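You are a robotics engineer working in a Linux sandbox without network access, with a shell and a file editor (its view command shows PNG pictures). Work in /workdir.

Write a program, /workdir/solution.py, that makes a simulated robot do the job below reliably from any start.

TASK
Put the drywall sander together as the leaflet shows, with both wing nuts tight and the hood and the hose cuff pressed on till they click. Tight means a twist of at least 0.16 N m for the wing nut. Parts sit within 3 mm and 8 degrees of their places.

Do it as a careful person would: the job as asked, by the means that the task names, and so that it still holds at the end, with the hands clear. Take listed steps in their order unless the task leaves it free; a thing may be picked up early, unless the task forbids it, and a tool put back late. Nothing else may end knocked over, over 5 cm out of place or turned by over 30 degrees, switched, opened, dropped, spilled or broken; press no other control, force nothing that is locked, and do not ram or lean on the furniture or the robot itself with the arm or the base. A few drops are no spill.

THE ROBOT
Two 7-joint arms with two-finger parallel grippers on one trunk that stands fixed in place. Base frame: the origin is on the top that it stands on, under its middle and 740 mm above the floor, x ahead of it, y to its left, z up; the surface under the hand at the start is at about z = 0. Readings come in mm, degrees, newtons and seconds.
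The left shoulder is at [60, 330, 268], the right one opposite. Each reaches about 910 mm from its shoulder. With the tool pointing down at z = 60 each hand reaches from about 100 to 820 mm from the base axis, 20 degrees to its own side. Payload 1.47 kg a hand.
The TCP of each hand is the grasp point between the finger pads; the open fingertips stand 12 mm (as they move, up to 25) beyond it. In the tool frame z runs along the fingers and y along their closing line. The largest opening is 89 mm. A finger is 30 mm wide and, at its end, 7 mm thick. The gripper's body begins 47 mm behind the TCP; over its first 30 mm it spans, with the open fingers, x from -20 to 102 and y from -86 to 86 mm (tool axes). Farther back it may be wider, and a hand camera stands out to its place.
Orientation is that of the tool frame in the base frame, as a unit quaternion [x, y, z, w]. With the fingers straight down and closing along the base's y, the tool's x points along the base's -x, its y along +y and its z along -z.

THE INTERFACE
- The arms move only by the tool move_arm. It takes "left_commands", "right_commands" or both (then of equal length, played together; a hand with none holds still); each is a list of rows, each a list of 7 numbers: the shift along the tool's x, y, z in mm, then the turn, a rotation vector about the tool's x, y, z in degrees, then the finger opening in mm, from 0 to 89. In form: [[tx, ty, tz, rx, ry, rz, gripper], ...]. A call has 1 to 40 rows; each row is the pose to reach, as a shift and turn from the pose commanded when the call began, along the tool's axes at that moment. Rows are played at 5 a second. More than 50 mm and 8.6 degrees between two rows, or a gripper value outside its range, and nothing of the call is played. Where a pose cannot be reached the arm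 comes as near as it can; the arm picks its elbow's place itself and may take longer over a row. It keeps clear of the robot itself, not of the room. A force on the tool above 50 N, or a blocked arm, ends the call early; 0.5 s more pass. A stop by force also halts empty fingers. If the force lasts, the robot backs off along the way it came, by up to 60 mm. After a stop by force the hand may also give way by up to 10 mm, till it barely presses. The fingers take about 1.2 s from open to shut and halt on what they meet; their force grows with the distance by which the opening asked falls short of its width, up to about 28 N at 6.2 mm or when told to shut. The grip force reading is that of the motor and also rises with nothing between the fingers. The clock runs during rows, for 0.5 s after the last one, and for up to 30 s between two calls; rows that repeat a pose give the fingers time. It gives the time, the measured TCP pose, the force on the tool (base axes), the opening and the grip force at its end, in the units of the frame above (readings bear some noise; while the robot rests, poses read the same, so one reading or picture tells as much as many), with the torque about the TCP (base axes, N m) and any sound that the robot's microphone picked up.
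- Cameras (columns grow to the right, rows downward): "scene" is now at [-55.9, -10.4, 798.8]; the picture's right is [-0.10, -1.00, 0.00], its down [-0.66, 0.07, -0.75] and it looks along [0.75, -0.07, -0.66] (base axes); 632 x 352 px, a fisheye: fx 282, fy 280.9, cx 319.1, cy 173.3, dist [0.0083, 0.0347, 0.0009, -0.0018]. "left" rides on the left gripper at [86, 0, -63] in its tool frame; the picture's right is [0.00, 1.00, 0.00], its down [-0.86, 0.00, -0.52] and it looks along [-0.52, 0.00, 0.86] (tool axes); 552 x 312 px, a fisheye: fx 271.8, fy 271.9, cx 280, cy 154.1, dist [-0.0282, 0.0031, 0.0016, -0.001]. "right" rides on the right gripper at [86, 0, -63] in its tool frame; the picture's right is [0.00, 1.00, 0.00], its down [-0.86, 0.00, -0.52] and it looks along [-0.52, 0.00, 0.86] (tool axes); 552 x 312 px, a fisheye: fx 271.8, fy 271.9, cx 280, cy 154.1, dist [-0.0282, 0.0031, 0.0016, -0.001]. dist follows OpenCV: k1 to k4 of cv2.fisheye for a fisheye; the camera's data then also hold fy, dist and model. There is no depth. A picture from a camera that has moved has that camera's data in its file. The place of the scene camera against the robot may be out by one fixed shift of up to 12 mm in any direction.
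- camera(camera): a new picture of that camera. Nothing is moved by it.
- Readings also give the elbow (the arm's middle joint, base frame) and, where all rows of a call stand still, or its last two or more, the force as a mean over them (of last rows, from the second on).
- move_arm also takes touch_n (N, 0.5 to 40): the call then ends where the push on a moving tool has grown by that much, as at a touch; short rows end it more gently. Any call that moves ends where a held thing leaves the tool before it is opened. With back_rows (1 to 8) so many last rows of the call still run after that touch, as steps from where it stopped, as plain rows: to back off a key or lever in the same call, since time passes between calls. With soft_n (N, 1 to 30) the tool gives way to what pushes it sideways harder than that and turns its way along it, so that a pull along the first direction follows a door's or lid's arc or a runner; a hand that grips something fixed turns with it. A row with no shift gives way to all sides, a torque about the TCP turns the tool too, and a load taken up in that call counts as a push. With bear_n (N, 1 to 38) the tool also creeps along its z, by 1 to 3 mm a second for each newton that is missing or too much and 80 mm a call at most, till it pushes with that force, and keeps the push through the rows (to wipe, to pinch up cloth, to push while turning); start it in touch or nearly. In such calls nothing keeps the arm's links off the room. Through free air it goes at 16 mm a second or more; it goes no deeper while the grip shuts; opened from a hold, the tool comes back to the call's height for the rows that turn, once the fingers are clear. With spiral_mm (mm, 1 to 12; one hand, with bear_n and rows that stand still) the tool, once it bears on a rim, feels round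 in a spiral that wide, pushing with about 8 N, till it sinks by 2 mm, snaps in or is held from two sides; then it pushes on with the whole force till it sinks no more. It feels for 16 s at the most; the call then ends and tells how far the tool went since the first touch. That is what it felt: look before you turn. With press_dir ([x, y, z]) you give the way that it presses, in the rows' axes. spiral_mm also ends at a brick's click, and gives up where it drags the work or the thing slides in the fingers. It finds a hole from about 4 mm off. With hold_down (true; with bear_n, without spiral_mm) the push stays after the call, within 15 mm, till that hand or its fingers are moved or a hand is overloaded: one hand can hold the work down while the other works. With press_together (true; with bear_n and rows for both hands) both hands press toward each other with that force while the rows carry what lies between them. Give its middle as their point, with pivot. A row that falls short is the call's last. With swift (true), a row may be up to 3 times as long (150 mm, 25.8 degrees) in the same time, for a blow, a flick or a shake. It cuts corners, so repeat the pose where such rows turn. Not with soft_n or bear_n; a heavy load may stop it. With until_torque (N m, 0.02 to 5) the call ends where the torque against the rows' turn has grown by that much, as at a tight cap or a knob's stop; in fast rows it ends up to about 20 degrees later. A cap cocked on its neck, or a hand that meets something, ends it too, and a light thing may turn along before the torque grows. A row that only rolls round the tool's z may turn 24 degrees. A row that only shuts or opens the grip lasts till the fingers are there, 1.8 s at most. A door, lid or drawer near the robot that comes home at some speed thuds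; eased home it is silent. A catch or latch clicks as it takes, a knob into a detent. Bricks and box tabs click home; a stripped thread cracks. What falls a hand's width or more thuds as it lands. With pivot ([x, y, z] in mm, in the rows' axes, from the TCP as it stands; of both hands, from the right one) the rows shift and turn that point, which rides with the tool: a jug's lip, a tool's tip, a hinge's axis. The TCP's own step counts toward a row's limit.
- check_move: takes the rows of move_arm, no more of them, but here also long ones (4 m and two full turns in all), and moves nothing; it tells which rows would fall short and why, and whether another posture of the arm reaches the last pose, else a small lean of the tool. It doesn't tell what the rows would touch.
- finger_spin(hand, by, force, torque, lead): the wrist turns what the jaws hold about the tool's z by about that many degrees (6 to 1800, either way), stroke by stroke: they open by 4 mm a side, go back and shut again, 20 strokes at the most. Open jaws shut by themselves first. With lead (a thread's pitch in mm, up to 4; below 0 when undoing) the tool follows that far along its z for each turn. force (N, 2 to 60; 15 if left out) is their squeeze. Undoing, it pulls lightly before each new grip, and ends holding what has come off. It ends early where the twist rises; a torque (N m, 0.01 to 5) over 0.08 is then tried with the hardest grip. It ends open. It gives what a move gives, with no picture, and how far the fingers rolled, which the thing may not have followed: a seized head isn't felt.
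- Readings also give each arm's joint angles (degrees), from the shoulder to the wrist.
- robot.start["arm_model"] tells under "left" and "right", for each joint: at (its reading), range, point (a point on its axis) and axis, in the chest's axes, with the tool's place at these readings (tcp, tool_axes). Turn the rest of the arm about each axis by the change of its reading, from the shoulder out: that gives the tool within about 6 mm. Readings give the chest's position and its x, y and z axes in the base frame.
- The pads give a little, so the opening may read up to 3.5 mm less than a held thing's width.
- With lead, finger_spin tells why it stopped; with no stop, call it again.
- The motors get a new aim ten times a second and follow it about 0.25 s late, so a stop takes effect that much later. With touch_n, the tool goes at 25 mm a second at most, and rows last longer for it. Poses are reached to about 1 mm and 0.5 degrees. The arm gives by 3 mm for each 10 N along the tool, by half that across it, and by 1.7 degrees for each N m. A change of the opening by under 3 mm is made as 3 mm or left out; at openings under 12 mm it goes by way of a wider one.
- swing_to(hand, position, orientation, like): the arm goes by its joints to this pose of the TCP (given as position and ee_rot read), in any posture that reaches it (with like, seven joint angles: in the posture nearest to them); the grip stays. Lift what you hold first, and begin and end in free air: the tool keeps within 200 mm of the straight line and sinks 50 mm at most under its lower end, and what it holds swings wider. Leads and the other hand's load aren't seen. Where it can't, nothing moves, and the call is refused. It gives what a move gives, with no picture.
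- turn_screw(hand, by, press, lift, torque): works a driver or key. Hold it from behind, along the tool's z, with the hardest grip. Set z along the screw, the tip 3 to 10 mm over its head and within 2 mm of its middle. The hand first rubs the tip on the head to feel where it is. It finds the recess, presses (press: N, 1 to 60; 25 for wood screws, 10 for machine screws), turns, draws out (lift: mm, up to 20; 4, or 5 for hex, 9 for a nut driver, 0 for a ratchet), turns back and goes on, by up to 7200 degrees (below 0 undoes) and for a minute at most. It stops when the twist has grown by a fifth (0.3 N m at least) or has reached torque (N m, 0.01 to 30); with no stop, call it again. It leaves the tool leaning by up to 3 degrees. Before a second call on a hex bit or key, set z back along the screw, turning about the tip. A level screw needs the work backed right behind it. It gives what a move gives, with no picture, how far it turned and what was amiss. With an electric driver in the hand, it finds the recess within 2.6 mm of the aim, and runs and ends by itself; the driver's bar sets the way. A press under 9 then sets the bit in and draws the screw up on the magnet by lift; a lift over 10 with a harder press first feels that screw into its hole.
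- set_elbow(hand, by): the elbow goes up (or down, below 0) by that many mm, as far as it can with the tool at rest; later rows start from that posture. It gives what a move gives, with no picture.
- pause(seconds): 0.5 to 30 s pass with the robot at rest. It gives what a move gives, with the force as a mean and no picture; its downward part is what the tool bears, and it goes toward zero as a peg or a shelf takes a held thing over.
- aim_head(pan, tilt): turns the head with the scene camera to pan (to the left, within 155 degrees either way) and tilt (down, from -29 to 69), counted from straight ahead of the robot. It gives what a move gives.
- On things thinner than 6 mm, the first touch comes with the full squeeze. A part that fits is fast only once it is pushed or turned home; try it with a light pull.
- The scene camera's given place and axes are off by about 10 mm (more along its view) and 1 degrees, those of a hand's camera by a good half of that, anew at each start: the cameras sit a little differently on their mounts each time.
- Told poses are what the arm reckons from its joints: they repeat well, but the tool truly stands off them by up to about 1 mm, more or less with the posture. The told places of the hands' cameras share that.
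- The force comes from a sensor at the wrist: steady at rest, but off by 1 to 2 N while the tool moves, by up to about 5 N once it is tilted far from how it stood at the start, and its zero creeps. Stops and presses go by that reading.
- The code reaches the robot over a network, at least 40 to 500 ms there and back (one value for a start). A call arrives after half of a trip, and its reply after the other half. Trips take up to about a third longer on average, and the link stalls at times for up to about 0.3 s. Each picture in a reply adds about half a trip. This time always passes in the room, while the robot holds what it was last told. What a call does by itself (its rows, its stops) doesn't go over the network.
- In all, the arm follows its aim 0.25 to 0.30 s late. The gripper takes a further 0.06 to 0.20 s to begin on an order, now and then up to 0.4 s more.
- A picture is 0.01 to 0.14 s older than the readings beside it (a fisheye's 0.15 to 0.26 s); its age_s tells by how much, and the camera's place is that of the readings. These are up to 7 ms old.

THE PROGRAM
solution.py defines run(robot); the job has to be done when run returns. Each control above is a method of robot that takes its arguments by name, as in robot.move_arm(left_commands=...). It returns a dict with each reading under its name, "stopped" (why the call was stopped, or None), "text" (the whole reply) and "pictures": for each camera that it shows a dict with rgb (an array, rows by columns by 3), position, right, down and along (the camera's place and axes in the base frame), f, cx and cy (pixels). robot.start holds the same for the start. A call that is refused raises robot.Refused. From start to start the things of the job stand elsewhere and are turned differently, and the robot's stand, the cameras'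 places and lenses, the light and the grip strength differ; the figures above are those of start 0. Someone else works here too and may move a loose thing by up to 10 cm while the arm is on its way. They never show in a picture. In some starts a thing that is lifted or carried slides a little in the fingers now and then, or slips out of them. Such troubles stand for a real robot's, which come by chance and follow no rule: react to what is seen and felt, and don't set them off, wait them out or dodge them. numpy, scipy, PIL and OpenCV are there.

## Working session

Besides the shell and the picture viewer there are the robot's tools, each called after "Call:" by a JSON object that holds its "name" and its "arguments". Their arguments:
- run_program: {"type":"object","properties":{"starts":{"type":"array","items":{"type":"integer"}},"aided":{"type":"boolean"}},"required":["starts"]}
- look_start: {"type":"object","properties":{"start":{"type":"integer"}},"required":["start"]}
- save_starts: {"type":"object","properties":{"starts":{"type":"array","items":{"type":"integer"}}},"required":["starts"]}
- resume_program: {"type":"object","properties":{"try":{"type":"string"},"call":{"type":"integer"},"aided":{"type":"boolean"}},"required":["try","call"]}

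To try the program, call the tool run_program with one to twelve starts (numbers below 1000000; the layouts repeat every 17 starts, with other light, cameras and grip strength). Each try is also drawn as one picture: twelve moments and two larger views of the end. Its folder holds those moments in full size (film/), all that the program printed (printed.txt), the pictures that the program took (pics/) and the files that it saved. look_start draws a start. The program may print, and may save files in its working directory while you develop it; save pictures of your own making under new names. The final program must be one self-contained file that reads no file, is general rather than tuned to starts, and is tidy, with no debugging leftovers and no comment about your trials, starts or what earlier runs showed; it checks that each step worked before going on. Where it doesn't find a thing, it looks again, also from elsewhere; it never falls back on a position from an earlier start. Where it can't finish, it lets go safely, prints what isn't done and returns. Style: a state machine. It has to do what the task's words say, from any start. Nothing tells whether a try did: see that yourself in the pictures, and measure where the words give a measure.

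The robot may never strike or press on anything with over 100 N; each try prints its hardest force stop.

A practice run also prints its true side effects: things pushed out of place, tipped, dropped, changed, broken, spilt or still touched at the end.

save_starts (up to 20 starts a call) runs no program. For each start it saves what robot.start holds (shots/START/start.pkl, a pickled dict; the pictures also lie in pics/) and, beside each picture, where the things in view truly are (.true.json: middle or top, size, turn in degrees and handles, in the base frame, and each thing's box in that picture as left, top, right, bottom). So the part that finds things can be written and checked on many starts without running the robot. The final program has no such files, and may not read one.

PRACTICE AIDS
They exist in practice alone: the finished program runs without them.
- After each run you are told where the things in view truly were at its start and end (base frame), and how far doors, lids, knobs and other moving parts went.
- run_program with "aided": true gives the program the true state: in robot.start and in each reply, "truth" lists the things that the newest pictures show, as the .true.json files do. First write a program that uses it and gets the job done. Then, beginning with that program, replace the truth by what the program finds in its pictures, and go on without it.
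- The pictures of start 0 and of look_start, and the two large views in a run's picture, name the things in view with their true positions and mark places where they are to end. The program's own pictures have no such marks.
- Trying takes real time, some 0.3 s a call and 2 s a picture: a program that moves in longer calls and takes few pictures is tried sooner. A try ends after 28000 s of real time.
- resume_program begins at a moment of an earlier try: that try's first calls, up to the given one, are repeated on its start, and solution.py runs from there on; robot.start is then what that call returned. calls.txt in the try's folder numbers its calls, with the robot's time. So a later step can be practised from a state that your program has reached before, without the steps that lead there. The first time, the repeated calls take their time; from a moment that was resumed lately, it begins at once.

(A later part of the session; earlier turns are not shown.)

```bash
cd /workdir; cat src/50_eyes.py src/60_hands.py
```

```text
# ---------------------------------------------------------------- looking round

SURVEY_VIEWS = ((68, 340), (35, 430), (35, 300), (-5, 310), (-45, 300))
CLEAR_MATCH = 0.42


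def view_pose(at, yaw, elevation, distance, off_centre=0.0):
    """The tool pose whose camera sees a point from this elevation and distance, so far off its axis."""
    tool = tool_pose((0, 0, 0), yaw, 59 - elevation + off_centre)
    sight = (spin(z=yaw) @ spin(y=elevation))[:3, 0]
    return shift(*(np.asarray(at) - distance * sight - apply(tool, CAMERA_ON_TOOL[:3, 3]))) @ tool


def views(at, yaws, elevations, distances, off_centre=0.0):
    return [view_pose(at, yaw, elevation, distance, off_centre)
            for distance in distances for elevation in elevations for yaw in yaws]


def yaws_round(arm):
    """Yaws all round, the nearest to the hand's own first."""
    return tool_angles(arm.commanded)[1] + np.array(sorted(range(-180, 180, 20), key=abs))


class Eyes:
    """Takes pictures with the hands' cameras and keeps the room up to date."""

    def __init__(self, cell):
        self.cell, self.room, self.plate = cell, cell.room, cell.room.plate

    def look(self, arm, poses):
        """A picture from the first of these poses that the arm can reach."""
        arm.other.park()
        arm.grip(WIDE_OPEN)
        arm.travel_to_any(poses, rest=1)
        return arm.picture()

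    def hiding(self, but=None):
        """The known things, whose image must not be taken for another's; a coloured part shows against the plate."""
        things = [thing for thing in self.room.things
                  if thing.place is not None and thing is not but and thing.shape not in (BOARD, RIM, OVERHEAD)]
        if but and but.shape not in (NUT, GRID) and (but.place is None or self.room.ground(but.middle) == PLATE_TOP):
            pale = [self.plate] + [part for part in self.room.fitted() if part.shape is GRID]
            return [thing for thing in things if thing not in pale]
        return things

    def sweep(self, scatter):
        """Pictures of the whole table from above; scatter varies the points of view."""
        pictures = []
        for arm in self.cell.arms[::-1]:
            for inward, reach in SURVEY_VIEWS:
                bearing = -arm.side * inward
                at = arm.chain.shoulder + reach * spin(z=bearing)[:3, 0] + self.cell.dice.uniform(-scatter, scatter, 3)
                yaws = bearing + np.array([180, 150, 210, 100, 260])
                with contextlib.suppress(Blocked):
                    pictures.append(self.look(arm, views(at * (1, 1, 0), yaws, (80, 70), [400])))
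        if not pictures:
            raise Setback("no view of the table")
        return pictures

    def survey(self, scatter=0):
        """Finds the leaflet and the plate, calibrates the cameras on the plate, then finds the rest."""
        pictures = self.sweep(scatter)
        mosaic = Mosaic(pictures)
        if not self.room.all(LEAFLET):
            place = mosaic.find_leaflet(self.hiding())
            if place is None:
                raise Setback("the leaflet was not found")
            self.room.things.append(Thing(LEAFLET, place))
        self.find_plate(mosaic)
        for arm in self.cell.arms:
            if not arm.calibrated:
                self.calibrate(arm, [picture for picture in pictures if picture.arm is arm])
        mosaic = Mosaic(pictures)
        self.room.things = [thing for thing in self.room.things if thing.shape not in (BOARD, RIM)]
        for _ in range(2):
            place = mosaic.find_board(self.hiding() + self.room.all(BOARD))
            if place is not None:
                self.room.things += [Thing(BOARD, place), Thing(RIM, place)]
        for part in self.room.loose():
            part.place = None
        self.find_missing(mosaic)

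    def find_plate(self, mosaic):
        place = mosaic.find(PLATE, self.room, [thing for thing in self.hiding() if thing.shape not in PARTS + (PLATE,)])
        if place is not None:
            flipped = self.plate.place is not None and place[:3, 0] @ self.plate.place[:3, 0] < 0
            self.room.move_plate(place @ spin(z=180 * flipped))
        elif not self.room.fitted():
            raise Setback("the plate was not found")

    def find_missing(self, mosaic):
        """Looks for the parts whose place is unknown: beside the plate first, then on it too."""
        for on_plate, part in itertools.product((False, True), self.room.loose()):
            if part.place is None:
                part.place = mosaic.find(part.shape, self.room, self.hiding(but=part if on_plate else None))

    def calibrate(self, arm, pictures):
        """Works out how the camera sits on the hand, from the plate's holes seen from all round."""
        bearing = heading(self.plate.middle - arm.chain.shoulder)
        for turn, elevation, distance in ((50, 80, 240), (120, 62, 200), (240, 70, 215), (310, 58, 200)):
            yaws = bearing + turn + np.array([0, 15, -15, 30, -30])
            with contextlib.suppress(Blocked):
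                pictures.append(self.look(arm, views(self.plate.middle, yaws, [elevation], [distance, distance + 50])))
        for _ in range(2):
            fit = fit_holes(pictures, self.plate.place, calibrate=True)
            if fit is None:
                arm.mount, arm.calibrated = np.eye(4), False
                raise Setback(f"the {arm.name} camera could not be calibrated")
            arm.mount, arm.calibrated = fit[1], True
            self.room.move_plate(fit[0])

    def close_pictures(self, arm, thing):
        """Near pictures of a thing: from straight above, and aslant from another side."""
        distances = 130 + 0.8 * thing.shape.radius + thing.shape.half[2] + np.array([15, 75, 150])
        off_centre = 14 - thing.shape.radius / 15
        pictures = [self.look(arm, views(thing.middle, yaws_round(arm), (88, 100, 75), distances, off_centre))]
        yaws = tool_angles(arm.commanded)[1] + np.array([60, -60, 90, -90, 35, -35])
        beside = [arm.commanded @ shift(y=y) for y in (70, -70, 45, -45)]
        with contextlib.suppress(Blocked):
            pictures.append(self.look(arm, views(thing.middle, yaws, (72, 62), distances[:2], off_centre) + beside))
        return pictures

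    def measure(self, arm, part):
        """Measures a loose part from near by; looks farther round if it is not where it was."""
        for _ in range(3):
            last = part.middle
            pictures = self.close_pictures(arm, part)
            looks = [(picture, picture.open_view(self.hiding(but=part))) for picture in pictures]
            sighting = locate(part.shape, last, 25, self.room.ground(last), looks, guess=part.place)
            if sighting.match > CLEAR_MATCH:
                part.place = self.room.grounded(part.shape, sighting.place)
                if np.linalg.norm(part.middle - last) < 30:
                    return self.review(arm, pictures, part)
            else:
                part.place = None
                self.seek(arm, last)
                if part.place is None:
                    break
        part.place = None
        raise Setback(f"the {part.shape.name} is not where it was seen")

    def review(self, arm, pictures, part):
        """Makes sure that a part's neighbours still lie where they were seen."""
        gone = [other for other in self.room.loose() if other is not part and other.place is not None
                and np.linalg.norm(other.middle - part.middle) < 130 and self.is_gone(other, pictures)]
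        if gone:
            for other in gone:
                other.place = None
            self.seek(arm, part.middle)

    def is_gone(self, thing, pictures):
        """Whether pictures show the place of a thing without the thing in it."""
        chart = Chart(thing.middle, (1.6 * thing.shape.radius,) * 2, min(40 / thing.shape.radius, 1.5))
        covered = seen = whole = 0
        for picture in pictures:
            pixels, inside = chart.pixels(picture), chart.shadow(thing.shape.solids, thing.place, picture.eye)
            view = inside * sample(picture.open_view(self.hiding(but=thing)), pixels)
            covered += np.sum(view * sample(picture.masks[thing.shape.mask], pixels))
            seen, whole = seen + view.sum(), max(whole, inside.sum())
        return seen > 0.4 * whole and covered < (0.3 if thing.shape in (NUT, RING) else 0.68) * seen

    def confirm(self, arm, part):
        """Makes sure, from just above it, that a part still lies where it was measured."""
        picture = arm.picture()
        looks = [(picture, picture.open_view(self.hiding(but=part)))]
        sighting = refine(part.shape, part.place, looks, leeway(part.shape, part.place), reaches=(12, 7, 4, 2.5))
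        if sighting.match < CLEAR_MATCH:
            nearby = locate(part.shape, part.middle, 40, self.room.ground(part.middle), looks)
            sighting = nearby if nearby.match > sighting.match + 0.25 else sighting
        moved = np.linalg.norm(apply(sighting.place, part.shape.middle) - part.middle)
        if self.is_gone(part, [picture]) or (sighting.match > CLEAR_MATCH and moved > 4):
            raise Setback(f"the {part.shape.name} has been moved")

    def seek(self, arm, near):
        """Looks for the missing parts round a point."""
        pictures = []
        for offset in both(45):
            poses = views((near[0] + offset, near[1], 0), yaws_round(arm), (90, 75), (330, 400))
            with contextlib.suppress(Blocked):
                pictures.append(self.look(arm, poses))
        if pictures:
            self.find_missing(Mosaic(pictures))

    def measure_plate(self, arm):
        """Measures the plate from near by: by its holes, else by its outline, or by the hood once that is on."""
        for _ in range(2):
            hood = next((part for part in self.room.fitted() if part.shape is HOOD), None)
            base = hood or self.plate
            pictures = self.close_pictures(arm, base)
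            covers = [part for part in self.room.fitted() if part.shape in (RING, CUFF)]
            covers += [thing for thing in self.hiding() if thing is not self.plate and thing.seat is None]
            looks = [(picture, picture.open_view(covers)) for picture in pictures]
            sighting = refine(base.shape, base.place, looks, leeway(base.shape, base.place), reaches=(14, 7, 4, 2.5, 2.5))
            if sighting.match > 0.3:
                place = sighting.place @ inverse(hood.seat) if hood else sighting.place
                place = shift(*place[:2, 3]) @ spin(z=heading(place[:3, 0]))
                bare = all(part.shape in (BAR, NUT) for part in self.room.fitted())
                fit = fit_holes(pictures, place) if bare else None
                self.room.move_plate(fit[0] if fit else place)
                return pictures
            self.survey(scatter=30)
        raise Setback("the plate could not be measured")


# ---------------------------------------------------------------- handling

THREAD_PITCH, NUT_TRAVEL = 1.0, 6.0
SNUG_TORQUE, TIGHT_TORQUE, LEAST_TORQUE = 0.1, 0.3, 0.22


def pecks(shape):
    """The shifts, and for a long part the turns too, with which a way in is felt for; the least first."""
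    yaws = (0, 0.9, -0.9) if shape in (GRID, HOOD) else (0,)
    tries = [(1.4 * (i + j / 2), 1.4 * j * np.sqrt(0.75), yaw) for i in range(-4, 5) for j in range(-4, 5) for yaw in yaws]
    tries.sort(key=lambda peck: (round(np.hypot(*peck[:2]) + 2 * abs(peck[2]), 1), heading(peck)))
    return tries[:37 + 7 * (len(yaws) - 1)]


class Fit:
    """How a part goes in.

    ledge: how high over its seat it stands when it misses; aside: how far off it surely misses;
    force: the push to feel with; depth: how far it sinks by that push at least;
    pusher: the opening of the fingertips that press it on till it clicks, if it has to click.
    """

    def __init__(self, ledge, aside, force, depth, pusher=None):
        self.ledge, self.aside, self.force, self.depth, self.pusher = ledge, aside, force, depth, pusher


FITS = {
    BAR: Fit(20, 7, 7, 14),
    NUT: Fit(10, 6, 14, 2.5),
    GRID: Fit(8, 4.5, 4, 5.5),
    HOOD: Fit(8, 3.5, 4, 4.5, pusher=0),
    RING: Fit(47, 5, 6, 40),
    CUFF: Fit(27, 5, 8, 6, pusher=18),
}


class Load:
    """A part in the fingers: its pose in the tool frame, and the width at which it is held."""

    def __init__(self, part, in_hand, width):
        self.part, self.in_hand, self.width = part, in_hand, width


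def height(T):
    return T[2, 3]


class Hand:
    """What one arm does with parts."""

    def __init__(self, arm):
        self.arm, self.cell, self.room = arm, arm.cell, arm.cell.room

    def holds(self):
        load = self.arm.load
        return load is not None and self.arm.width > max(load.width - 6, 0.4 * load.width)

    def check_hold(self):
        if not self.holds():
            raise Setback(f"the {self.arm.load.part.shape.name} slipped out of the fingers")

    def rise(self, by):
        self.arm.move(shift(z=by) @ self.arm.commanded, step=15)

    def lower(self, expected, force, doubt=3.0):
        """Lowers the load till it touches, as is expected at a pose; tells whether it did."""
        beyond = doubt + 0.4 * force
        touched = self.arm.feel(shift(z=-beyond) @ expected, force, slow=beyond + 8)
        self.check_hold()
        return touched

    def approach(self, tool, opening, then=()):
        self.arm.other.park()
        self.arm.grip(opening)
        self.arm.travel(shift(z=HOVER) @ tool, then=[tool, *then], rest=1)

    def close_on(self, part, grasp):
        """From above it, closes on a part; for a low pinch the fingers feel for the ground first."""
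        arm, tool = self.arm, part.place @ grasp.tool
        growth = (tip_length(grasp.width) - tip_length(grasp.opening)) * -tool[2, 2]
        low = self.room.headroom(placed_balls(tool, finger_ends(grasp.width))) < 0.5
        if arm.feel(shift(z=-growth - 6) @ tool if low else tool, 5, slow=16 if low else 8):
            if height(arm.tool) + growth > height(tool) + 2.5:
                raise Setback(f"the fingers met something on their way to the {part.shape.name}")
            self.rise(growth + 0.2)
        return arm.grip(grasp.width - 10)

    def take(self, part, grasp):
        """Closes on a part and lifts it."""
        arm, tool = self.arm, part.place @ grasp.tool
        width = self.close_on(part, grasp)
        as_meant = max(grasp.width - 4, 1.2) < width < grasp.width + 3
        if not as_meant and part.shape is NUT:
            width = arm.grip(0)
        if not as_meant and (part.shape is not NUT or width < 10):
            arm.grip(grasp.opening)
            raise Setback(f"the fingers did not close rightly on the {part.shape.name}")
        missed = (inverse(arm.tool) @ tool)[:3, 3] * (1, 0, 1)
        arm.load = Load(part, shift(*missed) @ inverse(grasp.tool), width)
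        part.place = None
        self.rise(HOVER)
        self.check_hold()
        if not as_meant:
            raise Setback(f"the {part.shape.name} lies askew in the fingers")

    def slide(self, thing, plan):
        """Sets the shut fingertips down beside a part or inside a board's rim, and slides it along with them."""
        arm, tool, way = self.arm, thing.place @ plan.grasp.tool, plan.slide
        arm.other.park()
        arm.grip(0)
        arm.travel(shift(z=HOVER) @ tool, then=[tool, shift(*way) @ tool], rest=1)
        arm.feel(shift(z=-4) @ tool, 4, slow=12)
        if height(arm.tool) > height(tool) + 1.5:
            raise Setback(f"the fingertips met something on their way down to the {thing.shape.name}")
        self.rise(1.5)
        arm.move(shift(*way) @ arm.commanded, step=3, pressing=True, touch_n=20)
        arm.move(shift(*-0.08 * way) @ arm.commanded)
        self.rise(HOVER)
        thing.place = shift(*0.9 * way) @ thing.place

    def slide_plate(self, plan):
        """Takes the plate by its frame and slides it over the table."""
        arm, plate, grasp = self.arm, self.room.plate, plan.grasp
        start, goal = plate.place @ grasp.tool, plan.places[0] @ grasp.tool
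        self.approach(start, grasp.opening, then=[goal])
        if abs(self.close_on(plate, grasp) - grasp.width) > 4:
            raise Setback("the fingers did not close rightly on the plate")
        held = inverse(arm.tool) @ plate.place
        arm.play(tool_line(arm.commanded, goal @ inverse(start) @ arm.commanded, step=3, turn=1.5), touch_n=15)
        place = arm.tool @ held
        self.room.move_plate(shift(*place[:2, 3]) @ spin(z=heading(place[:3, 0])))
        arm.grip(grasp.opening)
        self.rise(HOVER)

    def let_go(self, gap_each_side):
        """Opens the fingers; returns where the load was."""
        arm = self.arm
        place = arm.tool @ arm.load.in_hand
        arm.load = None
        arm.grip(arm.width + 2 * gap_each_side)
        return place

    def withdraw(self):
        """Lifts the hand into free air, opening it first if it grips something that is to stay."""
        arm = self.arm
        if arm.load is None and arm.opening < arm.width - 1:
            arm.grip(arm.width + 8)
        if height(arm.commanded) < TRAVEL_HEIGHT - 5:
            arm.move(raised(arm.commanded, min(height(arm.commanded) + 90, TRAVEL_HEIGHT)), step=15)

    def carry_to_any(self, plans):
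        """Carries the load to the first pose that can be reached; each plan is that pose and those to follow."""
        self.arm.other.park()
        for index, (goal, *then) in enumerate(plans):
            with contextlib.suppress(Blocked):
                self.arm.travel(goal, then, rest=1)
                self.check_hold()
                return index
        raise Blocked(f"no clear way for the {self.arm.load.part.shape.name}")

    def put_down(self, places):
        part = self.arm.load.part
        tools = [place @ inverse(self.arm.load.in_hand) for place in places]
        tool = tools[self.carry_to_any([(shift(z=HOVER) @ tool, tool) for tool in tools])]
        self.lower(tool, 4, doubt=14)
        place = self.let_go(2)
        self.arm.grip(self.arm.width + 12)
        self.rise(HOVER)
        middle = apply(place, part.shape.middle)
        part.place = settled(part.shape, part.shape.resting(pose(place[:3, :3]), middle, self.room.ground(middle)))

    def insert(self, seats):
        """Brings the load onto the first of these seats within reach, by feel; returns that seat."""
        arm, shape = self.arm, self.arm.load.part.shape
        fit = FITS[shape]
        homes = [self.room.plate.place @ seat @ inverse(arm.load.in_hand) for seat in seats]
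        index = self.carry_to_any([[shift(z=fit.ledge + HOVER) @ home] + [home @ turn for turn in turns_at_seat(shape)]
                                   for home in homes])
        ledge = self.find_ledge(shift(z=fit.ledge) @ homes[index], fit)
        if not any(self.peck(shift(x, y) @ ledge @ spin(z=yaw), fit) for x, y, yaw in pecks(shape)):
            raise Setback(f"the {shape.name} found no way in")
        return seats[index]

    def find_ledge(self, expected, fit):
        """Sets the load down beside its way in, to feel how high it stands when it misses."""
        arm, above = self.arm, self.arm.commanded
        for side in both(fit.aside):
            arm.move(above @ shift(y=side), rest=1)
            touched = self.lower(expected @ shift(y=side), fit.force)
            excess = height(arm.tool) - height(expected)
            if touched and -min(fit.depth, 4) < excess < 14:
                slid = shift(z=excess) @ expected
                arm.load.in_hand = inverse(slid) @ expected @ arm.load.in_hand
                arm.play([raised(arm.commanded, height(slid) + 2.5)])
                return slid
            arm.move(above @ shift(y=side))
        raise Setback(f"the seat for the {arm.load.part.shape.name} is not where it was seen")

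    def peck(self, spot, fit):
        """Sets the load down at a spot on its ledge; tells whether it went in, and lifts it again if not."""
        arm, shape = self.arm, self.arm.load.part.shape
        weight = self.weigh(shift(z=2.5) @ spot)
        self.lower(spot, fit.force)
        sunk = height(spot) - height(arm.tool)
        if sunk > 2.5:
            for force in (fit.force, 16):
                self.lower(shift(z=-fit.ledge) @ spot, force)
                if height(spot) - height(arm.tool) > fit.depth:
                    return True
            raise Setback(f"the {shape.name} sticks on its way in")
        pull = self.weigh(raised(arm.commanded, height(spot) + 2.5)) - weight
        return shape is NUT and sunk > 0.9 and pull > 0.7 and self.lower(spot, fit.force)

    def weigh(self, tool):
        """Rests at a pose near by; returns the downward force on the hand there."""
        self.arm.play([tool] * 3)
        return -self.arm.read("contact_force")[2]

    def press_on(self, part, place):
        """Presses a part that sits loosely at a place down with the fingertips; tells whether it clicked."""
        arm, opening, clicks = self.arm, FITS[part.shape].pusher, self.cell.clicks
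        top = part.shape.corners[:, 2].max() + tip_length(opening)
        above = raised(arm.commanded, height(place) + top + 8)
        arm.move(above)
        arm.grip(opening)
        for force in (36, 39):
            arm.feel(shift(z=height(part.place) + top - 17 - height(above)) @ above, force, slow=60)
            arm.move(above, rest=1)
            if self.cell.clicks > clicks:
                return True
        return False

    def twist(self):
        """The torque against the hand's roll."""
        return -self.arm.read("ft_torque") @ self.arm.tool[:3, 2]

    def roll_from(self, start):
        return (heading(start[:3, 0]) - heading(self.arm.commanded[:3, 0]) + 45) % 360 - 45

    def catch_wings(self):
        """Closes on a nut's wings, clear of its hub; returns how far the hand had to rise for it."""
        risen = 0
        for _ in range(4):
            width = self.arm.grip(0)
            if 1.2 < width < 8:
                return risen
            step = 2 if width >= 8 else -2
            self.arm.grip(24)
            self.rise(step)
            risen += step
        raise Setback("the wing nut's wings were not caught")

    def screw_down(self):
        """Turns the nut in the fingers down its thread, half a turn at a time, and twists it tight."""
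        arm, turned = self.arm, 0.0
        start, slack = arm.commanded, self.twist()
        for _ in range(2 * int(NUT_TRAVEL / THREAD_PITCH) + 10):
            roll = self.roll_from(start)
            if roll > 172:
                arm.play([start @ spin(z=roll)])
                arm.grip(48)
                arm.play([arm.commanded @ spin(z=-angle) for angle in [*range(20, 181, 20), 180]])
                slack, roll = self.twist(), roll - 180
                start = shift(z=self.catch_wings()) @ start
            angles = np.linspace(roll, 180, int((180 - roll) / 7.5) + 2)
            stroke = [start @ shift(z=3.5 + THREAD_PITCH * (angle - roll) / 360) @ spin(z=angle) for angle in angles]
            arm.play(stroke[:1] * 2, pressing=True)
            snug = arm.play(stroke[1:], pressing=True, until_torque=SNUG_TORQUE)
            turn = self.roll_from(start) - roll
            start, turned = start @ shift(z=THREAD_PITCH * turn / 360), turned + turn
            if snug and self.tighten(start, slack):
                return turned * THREAD_PITCH / 360
        raise Setback("the wing nut does not get tight")

    def tighten(self, start, slack):
        """Twists a snug nut on, bearing down on it so that the plate stays put; tells whether it got tight."""
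        arm, roll, torque = self.arm, self.roll_from(start), 0.0
        pressed = start @ shift(z=6.5)
        for angle in roll + np.arange(0, 45, 4):
            arm.play([pressed @ spin(z=angle)] * 3, pressing=True)
            torque = self.twist() - slack
            if torque > TIGHT_TORQUE:
                break
        arm.play([pressed @ spin(z=angle - 2), start @ spin(z=angle - 2)])
        return torque > LEAST_TORQUE
```

```bash
cd /workdir; cat dev/debug.py dev/t24.py dev/tr.py; cat src/10_geometry.py src/20_parts.py
```

```text
import pickle,time,traceback,builtins
np.set_printoptions(precision=1,suppress=True,linewidth=200)
NAMES={'sander plate':PLATE,'clamp bar':BAR,'wing nut':NUT,'dust grid':GRID,'sander hood':HOOD,'suction ring':RING,'hose cuff':CUFF,'sander hood board':BOARD,'sander parts board':BOARD}
DBG=dict(pics=[],truth=[],state='',t=0,n=0,swings=0,plans=[],sum=[])
MAXSB=8
LOG=open('log.txt','w')
def log(*a): builtins.print(f"[{DBG['t']:.0f}s c{time.process_time():.0f} #{DBG['n']}]",*a,file=LOG,flush=True)
def print(*a): log('!!',*a); builtins.print(f"[{DBG['t']:.0f}s #{DBG['n']}]",*a)
class Spy:
    def __init__(s,r): s.r=r; s.Refused=r.Refused; s.start=r.start
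    def __getattr__(s,n):
        f=getattr(s.r,n)
        def g(**k):
            try: o=f(**k)
            except s.Refused as e: log('   REFUSED',n,e,np.round(k.get('like',[]))); raise
            DBG['n']+=1; DBG['t']=o.get('time_s',DBG['t'])
            if n=='check_move' and 'fall short' in o['text']: log('   check:',o['text'][o['text'].find('('):][:150])
            if n=='move_arm' and DBG['state'][:4]=='MAKE' and 'touch_n' in k:
                h=[x for x in k if x.endswith('commands')][0][:-9]; log('      ',np.array(o[h+'_position']),np.array(o[h+'_contact_force']),o['stopped'])
            if n=='swing_to': DBG['swings']+=1
            if o.get('truth'): DBG['truth']=o['truth']
            if o.get('stopped') and 'as much as was asked' not in o['stopped'] and 'amount asked' not in o['stopped']: print('   STOP',o['stopped'][:120])
            for l in o['text'].splitlines():
                if l.startswith('heard'): log('   SOUND',l); DBG['sum'].append(l[7:])
            return o
        return g
def hook(cls,name):
    def deco(f):
        old=getattr(cls,name); setattr(cls,name,lambda s,*a,**k:f(old,s,*a,**k))
    return deco
def roomdump(r): return [(t.shape.name,t.place,t.seat) for t in r.things]
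@hook(Arm,'picture')
def _(old,a):
    p=old(a); ok,j=cv2.imencode('.png',p.data['rgb'])
    DBG['pics'].append(dict(p.data,rgb=j,tool=p.tool,width=p.opening,arm=a.name,mount=a.mount,truth=DBG['truth'],state=DBG['state'],time=DBG['t'],n=DBG['n'],room=roomdump(a.cell.room))); return p
@hook(Arm,'finish')
def _(old,a,path,rest=0):
    pred=a.chain.follow(a.joints[None],path)[-1,0]; old(a,path,rest)
    if not np.abs(pred-a.joints).max()<15: log('   posture off',pred,a.joints)
@hook(Arm,'travel')
def _(old,a,goal,then=(),rest=0):
    try: return old(a,goal,then,rest)
    except Blocked as e: log('   blocked:',e,a.joints,goal[:3,3],tool_angles(goal)[0],round(tool_angles(goal)[1])); raise
def true_of(th):
    ts=[t for t in DBG['truth'] if NAMES.get(t['name']) is th.shape and 'centre' in t]
    if not ts or th.place is None: return ''
    t=min(ts,key=lambda t:np.linalg.norm(t['centre']-th.middle))
    return f"err {th.middle-t['centre']} true yaw {t['yaw']} tilt {t['tilt']}"
def desc(th): return f"{th.shape.name} "+('?' if th.place is None else f"{th.middle} yaw {heading(th.place[:3,0]):.1f} tilt {angle_between(th.place[:3,2],UP):.0f} {true_of(th)}")
_ref=refine
def refine(*a,**k):
    r=_ref(*a,**k); DBG['ref']=r; return r
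_loc=locate
def locate(*a,**k):
    r=_loc(*a,**k); DBG['match']=round(float(r.match),2); return r
@hook(Eyes,'measure')
def _(old,s,arm,part): old(s,arm,part); log('measured',arm.name[0],desc(part),'match',DBG['match'])
@hook(Eyes,'confirm')
def _(old,s,arm,part):
    try: old(s,arm,part)
    finally: r=DBG['ref']; log('  confirm %.2f'%r.match,apply(r.place,part.shape.middle)-part.middle)
@hook(Eyes,'measure_plate')
def _(old,s,arm): r=old(s,arm); log('plate',arm.name[0],desc(s.plate),'match %.2f'%DBG['ref'].match); return r
@hook(Eyes,'seek')
def _(old,s,arm,near):
    miss=[p for p in s.room.loose() if p.place is None]; old(s,arm,near); log('SEEK',near,[desc(p) for p in miss])
@hook(Eyes,'calibrate')
def _(old,s,arm,pics): old(s,arm,pics); log('mount',arm.name,arm.mount[:3,3],turn_vector(arm.mount).round(2).tolist(),len(pics))
@hook(Eyes,'survey')
def _(old,s,**k): old(s,**k); log('surveyed; missing',[t.shape.name for t in s.room.things if t.place is None],'boards',len(s.room.all(BOARD)))
@hook(Planner,'plan')
def _(old,s,part,fav,blocked=None):
    DBG['plans'].append(dict(room=roomdump(s.room),part=s.room.things.index(part),fav=fav.name,n=DBG['n'],joints=[a.joints for a in s.arms]))
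    t=time.process_time(); p=old(s,part,fav,blocked)
    if not p: log('plan none',part.shape.name,'%.0fs'%(time.process_time()-t))
    else: g=p.grasp; T=part.place@g.tool; log('plan',g.arm.name[0],'seats' if p.seats else 'places',len(p.seats or p.places),f'w {g.width:.0f}/{g.opening:.0f} lean {lean_angles(-T[:3,2]):.0f} tool',g.tool[:3,3],*([p.places[0][:3,3],'tilt %.0f'%lean_angles(p.places[0][:3,2])] if p.places else []),'room',s.least_room,'%.0fs'%(time.process_time()-t))
    return p
@hook(Hand,'take')
def _(old,s,part,g):
    try: old(s,part,g)
    finally: log('  take width',s.arm.width)
@hook(Hand,'lower')
def _(old,s,goal,force,doubt=3.0):
    r=old(s,goal,force,doubt); log('    lower',s.arm.tool[:3,3],'touch' if r else '-','exp z %.1f'%goal[2,3],'F',force,'w',s.arm.width); DBG['low']=DBG.get('low',0)+1; return r
@hook(Arm,'feel')
def _(old,s,goal,force,slow=12.0):
    r=old(s,goal,force,slow)
    if not s.load: log('    feel',s.tool[:3,3],'touch' if r else '-','goal',goal[:3,3],'F',s.read('contact_force'))
    return r
@hook(Arm,'grip')
def _(old,s,o):
    z=s.tool[2,3]; r=old(s,o)
    if DBG['state'][:4]=='PICK' and o<89: log('    grip %.0f -> %.1f'%(o,r),'z %.1f %.1f'%(z,s.tool[2,3]),'F',s.read('contact_force'))
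    return r
@hook(Hand,'find_ledge')
def _(old,s,e,fit): r=old(s,e,fit); log('  ledge %+.1f'%(r[2,3]-e[2,3])); DBG['ledge']=r[2,3]; DBG['low']=0; return r
@hook(Hand,'insert')
def _(old,s,seats): r=old(s,seats); log('  inserted, depth %.1f'%(DBG['ledge']-s.arm.tool[2,3])); DBG['sum'].append(f"{s.arm.load.part.shape.name.split()[-1]}:{DBG['low']-1}"); return r
@hook(Hand,'weigh')
def _(old,s,T):
    r=old(s,T)
    if s.arm.load.part.shape is NUT: log('    weigh %.1f'%r)
    return r
@hook(Hand,'slide')
def _(old,s,part,m): old(s,part,m); log('  slid',part.shape.name,m.slide); DBG['sum'].append('slid-'+part.shape.name[-3:])
@hook(Hand,'catch_wings')
def _(old,s):
    r=old(s)
    if r: log('    wings risen',r)
    return r
@hook(Hand,'twist')
def _(old,s): r=old(s); DBG.setdefault('tw',[]).append(round(float(r),2)); return r
@hook(Hand,'screw_down')
def _(old,s):
    try: r=old(s); log('  screwed %.2f'%r); DBG['sum'].append('T%.2f/%.1f'%(DBG['tw'][-1],r)); return r
    finally: log('  twists',DBG.pop('tw',0))
@hook(Hand,'press_on')
def _(old,s,part,place): r=old(s,part,place); log('  pressed',r,'stood %.1f over'%(place[2,3]-part.place[2,3])); return r
for st in State:
    @hook(Job,st.name.lower())
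    def _(old,s,st=st):
        DBG['state']=st.name+' '+(s.part.shape.name if s.part else '')
        if st in(State.PICK,State.FIT,State.SCREW,State.PRESS,State.RESTAGE,State.MAKE_ROOM,State.RECOVER): log(st.name)
        return old(s)
@hook(Job,'after_setback')
def _(old,s,state,trouble):
    if not isinstance(trouble,Setback): log(traceback.format_exc()); print('BUG',repr(trouble))
    DBG['sb']=DBG.get('sb',0)+1
    r=old(s,state,trouble)
    return State.FINISH if r and DBG['sb']>=MAXSB else r
def run(robot):
    j=Job(Spy(robot)); c=j.cell
    try: j.run()
    finally:
        pickle.dump(dict(pics=DBG['pics'],plans=DBG['plans'],room=roomdump(c.room),mounts={a.name:a.mount for a in c.arms},start={k:v for k,v in robot.start.items() if k!='pictures'}),open('data.pkl','wb'))
        print('cpu %.0f'%time.process_time(),'swings',DBG['swings'],*DBG['sum'])
from tr import *
d=load('046_start16'); p=min(d['plans'],key=lambda p:abs(p['n']-479)); j=parked(job(p['room'])); P=j.planner
nut=min([t for t in j.room.loose() if t.shape is NUT and t.place is not None],key=lambda t:t.middle[2]); print(nut.middle,nut.place[:3,:3].T)
R=j.cell.arms[1]; P.favourite=R; P.least_room=.8
for rm in (0,1):
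  if rm: j.room.all(CUFF)[0].place=None
  for pn in freeing_pinches(NUT,nut.place):
    if abs(nut.place[2,:3]@pn[1])>=.45: continue
    P.deadline=time.process_time()+30
    offsets=list(itertools.product(range(-12,13,2),np.arange(2,13,1.5)))
    now=nut.place[2,:3]; strain=lambda hands:np.array([angle_between(h,now) for h in hands])
    m,a,t=P.options(nut.place,pn,-now,np.arange(-60,61,6),offsets,strain,1.9); w=float(np.ptp(pn[0]@pn[1]))
    s=f'cuff gone {rm} w {w:.0f} closing {nut.place[:3,:3]@pn[1]} options {len(m)}'
    if len(m):
        room,op=P.room_to_close(nut,Thing(NUT,nut.place),nut.place@t,w); ok=room>.8
        s+=f' leans {sorted(set(lean_angles(-(nut.place@t)[:,:3,2]).round()))} roomy {ok.sum()}'
        cd=[(i,P.can_descend(P.arms[a[i]],nut.place@t[i])) for i in np.flatnonzero(ok)]; cd=[i for i,c in cd if c]
        s+=f' descend {len(cd)} free {sum(P.free_above(nut,Thing(NUT,nut.place),nut.place@t[i],op[i]) for i in cd)} {sorted(set((int(a[i]),int(lean_angles(-(nut.place@t[i])[:3,2]))) for i in cd))}'
    print(s)
from pl import *
from solution import *
import re,glob
NAME={'sander plate':PLATE,'clamp bar':BAR,'wing nut':NUT,'dust grid':GRID,'sander hood':HOOD,'suction ring':RING,'hose cuff':CUFF}
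def parked(j):
    for a in j.cell.arms: j.cell.robot.set(a.name,PARKED*1)
    j.cell.reading.update(j.cell.robot.r); return j
def truth_room(i):
    L=[]
    for t in mock.truth(i):
        c,yaw=np.array(t['centre'],float),t['yaw']
        if 'board' in t['name']: P=shift(*c[:2])@spin(z=yaw); L+=[('board',P),('rim',P)]
        elif 'leaflet' in t['name']: L.append(('leaflet',shift(*c[:2])@spin(z=yaw+90)@shift(-99)@spin(y=27)))
        elif t['name'] in NAME:
            s=NAME[t['name']]; tilt=t['tilt']
            R=spin() if tilt<20 else spin(x=108) if s is HOOD else spin(y=94) if s is CUFF else spin(y=90)
            L.append((s.name,s.resting(spin(z=yaw)@R,c,0 if s is PLATE or (s is NUT and c[2]<11) else 6)))
    return L
def room_of(i):
    fs=sorted(glob.glob(f'/workdir/runs/04*_start{i}/data.pkl'))
    return load(fs[-1].split('/')[-2])['plans'][0]['room'] if fs else truth_room(i)
if __name__=='__main__':
  for i in map(int,sys.argv[2:]):
    j=parked(job(room_of(i))); P=j.planner; t=time.process_time(); c=P.stud_comfort(j.room.plate.place); m=P.placing_plate(); s=f'{i} comfort {c:.2f}'
    if m:
        d=inverse(j.room.plate.place)@m.places[0]; s+=f' move {m.grasp.arm.name} {(m.places[0]-j.room.plate.place)[:2,3]} {heading(d[:3,0]):.0f} -> {P.stud_comfort(m.places[0]):.2f} ({time.process_time()-t:.0f}s)'; j.room.move_plate(m.places[0])
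    print(s,simulate(j) if sys.argv[1]=='s' else '',flush=True)
"""Assembles the drywall sander as its leaflet shows.

Order of work: clamp bars, wing nuts, dust grid, hood, suction ring, hose cuff.
Parts are found by fitting their outlines to the hand cameras' pictures, stood
upright where they lie on their side, and fitted by feel. Lengths are in mm,
angles in degrees, and a pose is a 4 x 4 matrix in the base frame.
"""
import collections
import contextlib
import enum
import itertools
import time

import cv2
import numpy as np
from scipy.optimize import least_squares, minimize
from scipy.spatial.transform import Rotation

UP = np.array([0.0, 0.0, 1.0])


class Setback(Exception):
    """A step did not work out; the state machine looks again and retries."""


class Blocked(Setback):
    """An arm found no way to a pose."""


# ---------------------------------------------------------------- geometry

def pose(turn=None, at=(0, 0, 0)):
    out = np.eye(4)
    if turn is not None:
        out[:3, :3] = turn
    out[:3, 3] = at
    return out


def shift(x=0.0, y=0.0, z=0.0):
    return pose(None, (x, y, z))


def spin(x=0.0, y=0.0, z=0.0):
    return pose(Rotation.from_rotvec([x, y, z], degrees=True).as_matrix())


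def inverse(T):
    return pose(T[:3, :3].T, -T[:3, :3].T @ T[:3, 3])


def apply(T, points):
    """Points given in a pose's frame (or in each of many), in the base frame."""
    points = np.asarray(points, float)
    if T.ndim == 2:
        return points @ T[:3, :3].T + T[:3, 3]
    return points @ np.swapaxes(T[..., :3, :3], -1, -2) + T[..., None, :3, 3]


def turn_vector(T):
    return Rotation.from_matrix(T[..., :3, :3]).as_rotvec(degrees=True)


def gap(A, B):
    """Distance and angle between two poses."""
    step = inverse(A) @ B
    return np.linalg.norm(step[:3, 3]), np.linalg.norm(turn_vector(step))


def angle_between(a, b):
    cosine = np.dot(a, b) / np.linalg.norm(a) / np.linalg.norm(b)
    return np.degrees(np.arccos(np.clip(cosine, -1, 1)))


def heading(vector):
    return np.degrees(np.arctan2(vector[1], vector[0]))


def wrap(angle, period=360.0):
    return (angle + period / 2) % period - period / 2


def lean_of(axis):
    """The turn vector that takes the vertical to this axis."""
    across = np.cross(UP, axis)
    size = np.linalg.norm(across)
    return across / size * angle_between(UP, axis) if size > 1e-9 else np.zeros(3)


def about(point, turn):
    return shift(*point) @ turn @ shift(*-np.asarray(point, float))


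FINGERS_DOWN = spin(y=180)


def tool_pose(at, yaw, pitch=0.0):
    """Fingers down, the camera looking towards yaw; a pitch below 0 lifts the camera."""
    return shift(*at) @ spin(z=yaw) @ spin(y=-pitch) @ FINGERS_DOWN


def tool_angles(T):
    """A tool's orientation as its lean off the vertical and the yaw that is left."""
    lean = lean_of(-T[:3, 2])
    return lean, heading(-(spin(*-lean) @ T)[:3, 0])


def tool_line(A, B, extra_yaw=0.0, step=40.0, turn=8.0):
    """Evenly spaced tool poses from A (left out) to B."""
    (lean_a, yaw_a), (lean_b, yaw_b) = tool_angles(A), tool_angles(B)
    yaw = wrap(yaw_b - yaw_a) + extra_yaw
    sweep = np.hypot(yaw, np.linalg.norm(lean_b - lean_a))
    count = int(np.ceil(max(np.linalg.norm(B[:3, 3] - A[:3, 3]) / step, sweep / turn, 1)))
    while True:
        part = np.linspace(0, 1, count + 1)[:, None]
        turns = (Rotation.from_rotvec(lean_a + part * (lean_b - lean_a), degrees=True)
                 * Rotation.from_rotvec((yaw_a + part * yaw) * UP, degrees=True))
        if np.degrees((turns[:-1].inv() * turns[1:]).magnitude().max()) <= turn + 0.01:
            break
        count += 1
    line = np.tile(np.eye(4), (count + 1, 1, 1))
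    line[:, :3, :3] = turns.as_matrix() @ FINGERS_DOWN[:3, :3]
    line[:, :3, 3] = A[:3, 3] + part * (B[:3, 3] - A[:3, 3])
    return list(line[1:])


def raised(T, height):
    return shift(z=max(height - T[2, 3], 0)) @ T


def polyline(start, corners):
    return [T for A, B in zip([start, *corners], corners) if not np.allclose(A, B) for T in tool_line(A, B)]


class Solid:
    """A convex piece: its corners, and the box or upright cylinder round them, with its edges rounded off."""

    def __init__(self, corners, cylinder=False, rounding=0.0):
        self.corners = np.array(corners, float)
        low, high = self.corners.min(0), self.corners.max(0)
        self.middle, self.half = (low + high) / 2, (high - low) / 2
        self.cylinder, self.rounding = cylinder, rounding

    def distance(self, points):
        offset = np.abs(points - self.middle)
        if self.cylinder:
            radial = np.hypot(offset[..., 0], offset[..., 1]) - self.half[0]
            beyond = np.stack([radial, offset[..., 2] - self.half[2]], -1)
        else:
            beyond = offset - self.half + self.rounding
        return np.linalg.norm(np.maximum(beyond, 0), axis=-1) + np.minimum(beyond.max(-1), 0) - self.rounding


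def box(x, y, z):
    return Solid(list(itertools.product(x, y, z)))


def rounded_box(x, y, z, radius):
    cores = np.array(list(itertools.product(*[(low + radius, high - radius) for low, high in (x, y, z)])))
    ways = np.array([way for way in itertools.product((-1, 0, 1), repeat=3) if any(way)])
    ways = radius * ways / np.linalg.norm(ways, axis=1, keepdims=True)
    return Solid((cores[:, None] + ways).reshape(-1, 3), rounding=radius)


def drum(profile, x=0.0):
    """A round piece from (height, radius) pairs."""
    angles = np.linspace(0, 2 * np.pi, 24, endpoint=False)
    return Solid([(x + r * np.cos(a), r * np.sin(a), z) for z, r in profile for a in angles], cylinder=True)


def outline_of(half, count):
    """So many points on each side of a rectangle."""
    x, y = half
    corners = np.array([(x, y, 0), (-x, y, 0), (-x, -y, 0), (x, -y, 0)])
    return np.vstack([np.linspace(a, b, count + 2)[1:-1] for a, b in zip(corners, np.roll(corners, -1, 0))])


def both(size):
    return (-size, size)


# ---------------------------------------------------------------- the parts

PLATE_HALF, PLATE_TOP = (140.0, 45.0), 14.0
STUD_X, STUD_TOP, PORT_X = 120.0, 34.0, 60.0
PLATE_HOLES = np.array([(x, y, PLATE_TOP) for x in range(-60, 61, 30) for y in both(12)], float)
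HALF_TURN, FULL_TURN = range(0, 180, 10), range(0, 360, 12)
BOARD_HALF, BOARD_FLOOR, BOARD_RIM, RIM_WIDTH = (125.0, 120.0), 6.0, 12.0, 5.0


class Shape:
    """A rigid thing as convex solids; upright, its origin lies in the middle of its foot."""

    def __init__(self, name, solids, mask=None, rests=()):
        self.name, self.solids, self.mask, self.rests = name, solids, mask, rests
        self.corners = np.vstack([solid.corners for solid in solids])
        self.middle = (self.corners.min(0) + self.corners.max(0)) / 2
        self.half = self.corners.max(0) - self.middle
        self.radius = np.linalg.norm(self.corners - self.middle, axis=1).max()
        spread = [solid.middle + solid.half * np.array(cell) * ((0.8, 0.8, 1) if solid.cylinder else 1)
                  for solid in solids for cell in itertools.product((-1, 0, 1), repeat=3)]
        self.balls = np.c_[np.array(spread), np.ones(len(spread))]

    def distance(self, points):
        return np.min([solid.distance(points) for solid in self.solids], 0)

    def resting(self, turn, at, ground):
        """The pose in which the shape, turned so, lies on the ground with its middle over a point."""
        middle = apply(turn, self.middle)
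        return shift(at[0] - middle[0], at[1] - middle[1], ground - apply(turn, self.corners)[:, 2].min()) @ turn


def wing(side):
    outline = ((6, 2.5), (16.5, 8.5), (19, 16), (17, 21), (11.5, 21), (6, 12))
    return Solid([(x, side * y, z) for x in both(1.5) for y, z in outline])


def fence(half, width, z):
    """Four walls round a rectangle, on its inside."""
    return ([box((x, x - np.sign(x) * width), both(half[1]), z) for x in both(half[0])]
            + [box(both(half[0]), (y, y - np.sign(y) * width), z) for y in both(half[1])])


PLATE = Shape("plate", [box(*map(both, PLATE_HALF), (0, PLATE_TOP)), *fence((82, 28), 4, (PLATE_TOP, 22))]
              + [drum(((PLATE_TOP, 3), (STUD_TOP, 3)), x=x) for x in both(STUD_X)],
              "untanned", [(spin(), HALF_TURN)])
BAR = Shape("clamp bar", [box(both(13), both(43), (0, 10))], "hood",
            [(spin(), HALF_TURN), (spin(y=90), HALF_TURN)])
NUT = Shape("wing nut", [drum(((0, 7.5), (12, 7.4))), wing(1), wing(-1)], "grey",
            [(spin(), HALF_TURN), (spin(y=123), FULL_TURN)]
            + [(spin(y=90) @ spin(z=roll), FULL_TURN) for roll in (-19, 0, 19)])
GRID = Shape("dust grid", [box(both(77), both(23), (0, 6)), box(both(24), both(4), (6, 21))], "slats",
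             [(spin(), HALF_TURN)])
HOOD = Shape("hood", [box(both(84.7), both(30.8), (0, 27)), drum(((27, 16), (74, 15.5)), x=PORT_X),
                      box((-80, -64), both(10), (27, 61)), box((10, 26), both(10), (27, 61)),
                      rounded_box((-82, 28), both(14), (60, 80), 6)], "hood",
             [(spin(x=roll), FULL_TURN) for roll in (0, 108, -108)])
RING = Shape("suction ring", [drum(((0, 21.5), (18, 21.5)))], "red",
             [(spin(), [0]), (spin(y=90), HALF_TURN)])
CUFF = Shape("hose cuff", [drum(((0, 20), (27.5, 20))), drum(((27.5, 18), (60, 17.8)))], "black",
             [(spin(), [0]), (spin(y=180), [0]), (spin(y=94), FULL_TURN)])
PARTS = (HOOD, CUFF, BAR, BAR, RING, GRID, NUT, NUT)
BOARD = Shape("board", [box(*map(both, BOARD_HALF), (0, BOARD_FLOOR))])
RIM = Shape("rim", fence(BOARD_HALF, RIM_WIDTH, (0, BOARD_RIM)))
LEAFLET_LEAN = 27.0
LEAFLET = Shape("leaflet", [box((0, 140), both(212), (-70, 300))])
ARM_BASE = Shape("arm base", [drum(((0, 64), (14, 64))), drum(((0, 48), (200, 48))),
                              box((-120, 0), both(30), (0, 60))])
OVERHEAD = Shape("space of the panel lift", [box((495, 1500), (0, 1200), (525, 1200))])
COLUMN = Shape("column", [drum(((0, 60), (150, 60))), drum(((150, 45), (900, 45)), x=-15)])


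class Thing:
    """A shape at a place (None while it is unknown); a fitted part has its seat in the plate's frame too."""

    def __init__(self, shape, place=None):
        self.shape, self.place, self.seat = shape, place, None

    @property
    def middle(self):
        return apply(self.place, self.shape.middle)

    def distance(self, balls):
        """Least distance of each set of balls from this thing, up to 40."""
        centres, radii = apply(inverse(self.place), balls[..., :3].reshape(-1, 3)), balls[..., 3].ravel()
        near = (np.abs(centres - self.shape.middle) - self.shape.half).max(1) - radii < 40
        distance = np.full(len(radii), 40.0)
        distance[near] = self.shape.distance(centres[near]) - radii[near]
        return distance.reshape(balls.shape[:-1]).min(-1)


class Room:
    """What stands on the table, for keeping clear of it."""

    def __init__(self, shoulders):
        self.things = [Thing(COLUMN, shift()), Thing(OVERHEAD, shift())]
        self.things += [Thing(ARM_BASE, shift(*at[:2])) for at in shoulders]
        self.plate = Thing(PLATE)
        self.things += [self.plate, *map(Thing, PARTS)]

    def all(self, shape):
        return [thing for thing in self.things if thing.shape is shape]

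    def loose(self):
        return [thing for thing in self.things if thing.shape in PARTS and thing.seat is None]

    def fitted(self):
        return [thing for thing in self.things if thing.seat is not None]

    def seats(self, shape):
        """The poses in the plate's frame that the next part of this shape may take."""
        if shape in (RING, CUFF):
            port = self.all(HOOD)[0].seat @ shift(PORT_X, 0, 27 if shape is RING else 47)
            return [port @ spin(z=yaw) for yaw in range(0, 360, 15)]
        if shape in (GRID, HOOD):
            return [shift(z=PLATE_TOP) @ spin(z=yaw) for yaw in (0, 180)]
        taken = [np.sign(part.seat[0, 3]) for part in self.fitted() if part.shape is shape]
        height, yaws = (PLATE_TOP, (0, 180)) if shape is BAR else (PLATE_TOP + 10, range(0, 360, 20))
        return [shift(x, 0, height) @ spin(z=yaw) for x in both(STUD_X) if np.sign(x) not in taken for yaw in yaws]

    def move_plate(self, place):
        self.plate.place = place
        for part in self.fitted():
            part.place = place @ part.seat

    def grounded(self, shape, place):
        """A pose set down on the ground, if it is that near to it."""
        corners = apply(place, shape.corners)
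        height = (corners[:, 2] - self.ground(corners)).min()
        return shift(z=-height) @ place if -4 < height < 2 else place

    def ground(self, points):
        """Height of the table, a board or the plate under points."""
        points = np.asarray(points, float)
        height = np.zeros(points.shape[:-1])
        for floor in self.all(BOARD) + [self.plate] * (self.plate.place is not None):
            inside = np.all(np.abs(apply(inverse(floor.place), points)[..., :2]) < floor.shape.half[:2], -1)
            height = np.where(inside, PLATE_TOP if floor is self.plate else BOARD_FLOOR, height)
        return height

    def headroom(self, balls):
        """Least height of each set of balls (sets x balls x 4) over the ground."""
        return (balls[..., 2] - balls[..., 3] - self.ground(balls[..., :3])).min(-1)

    def elbowroom(self, balls, without=()):
        """Least distance of each set of balls from the things, up to 40."""
        least = np.full(len(balls), 40.0)
        for thing in self.things:
            if thing.place is not None and thing.shape is not BOARD and thing not in without:
                least = np.minimum(least, thing.distance(balls))
        return least

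    def space_round(self, part):
        return self.elbowroom(np.r_[part.middle, 30][None, None], [part])[0]

    def clearance(self, balls, without=()):
        return np.minimum(self.headroom(balls), self.elbowroom(balls, without))
```

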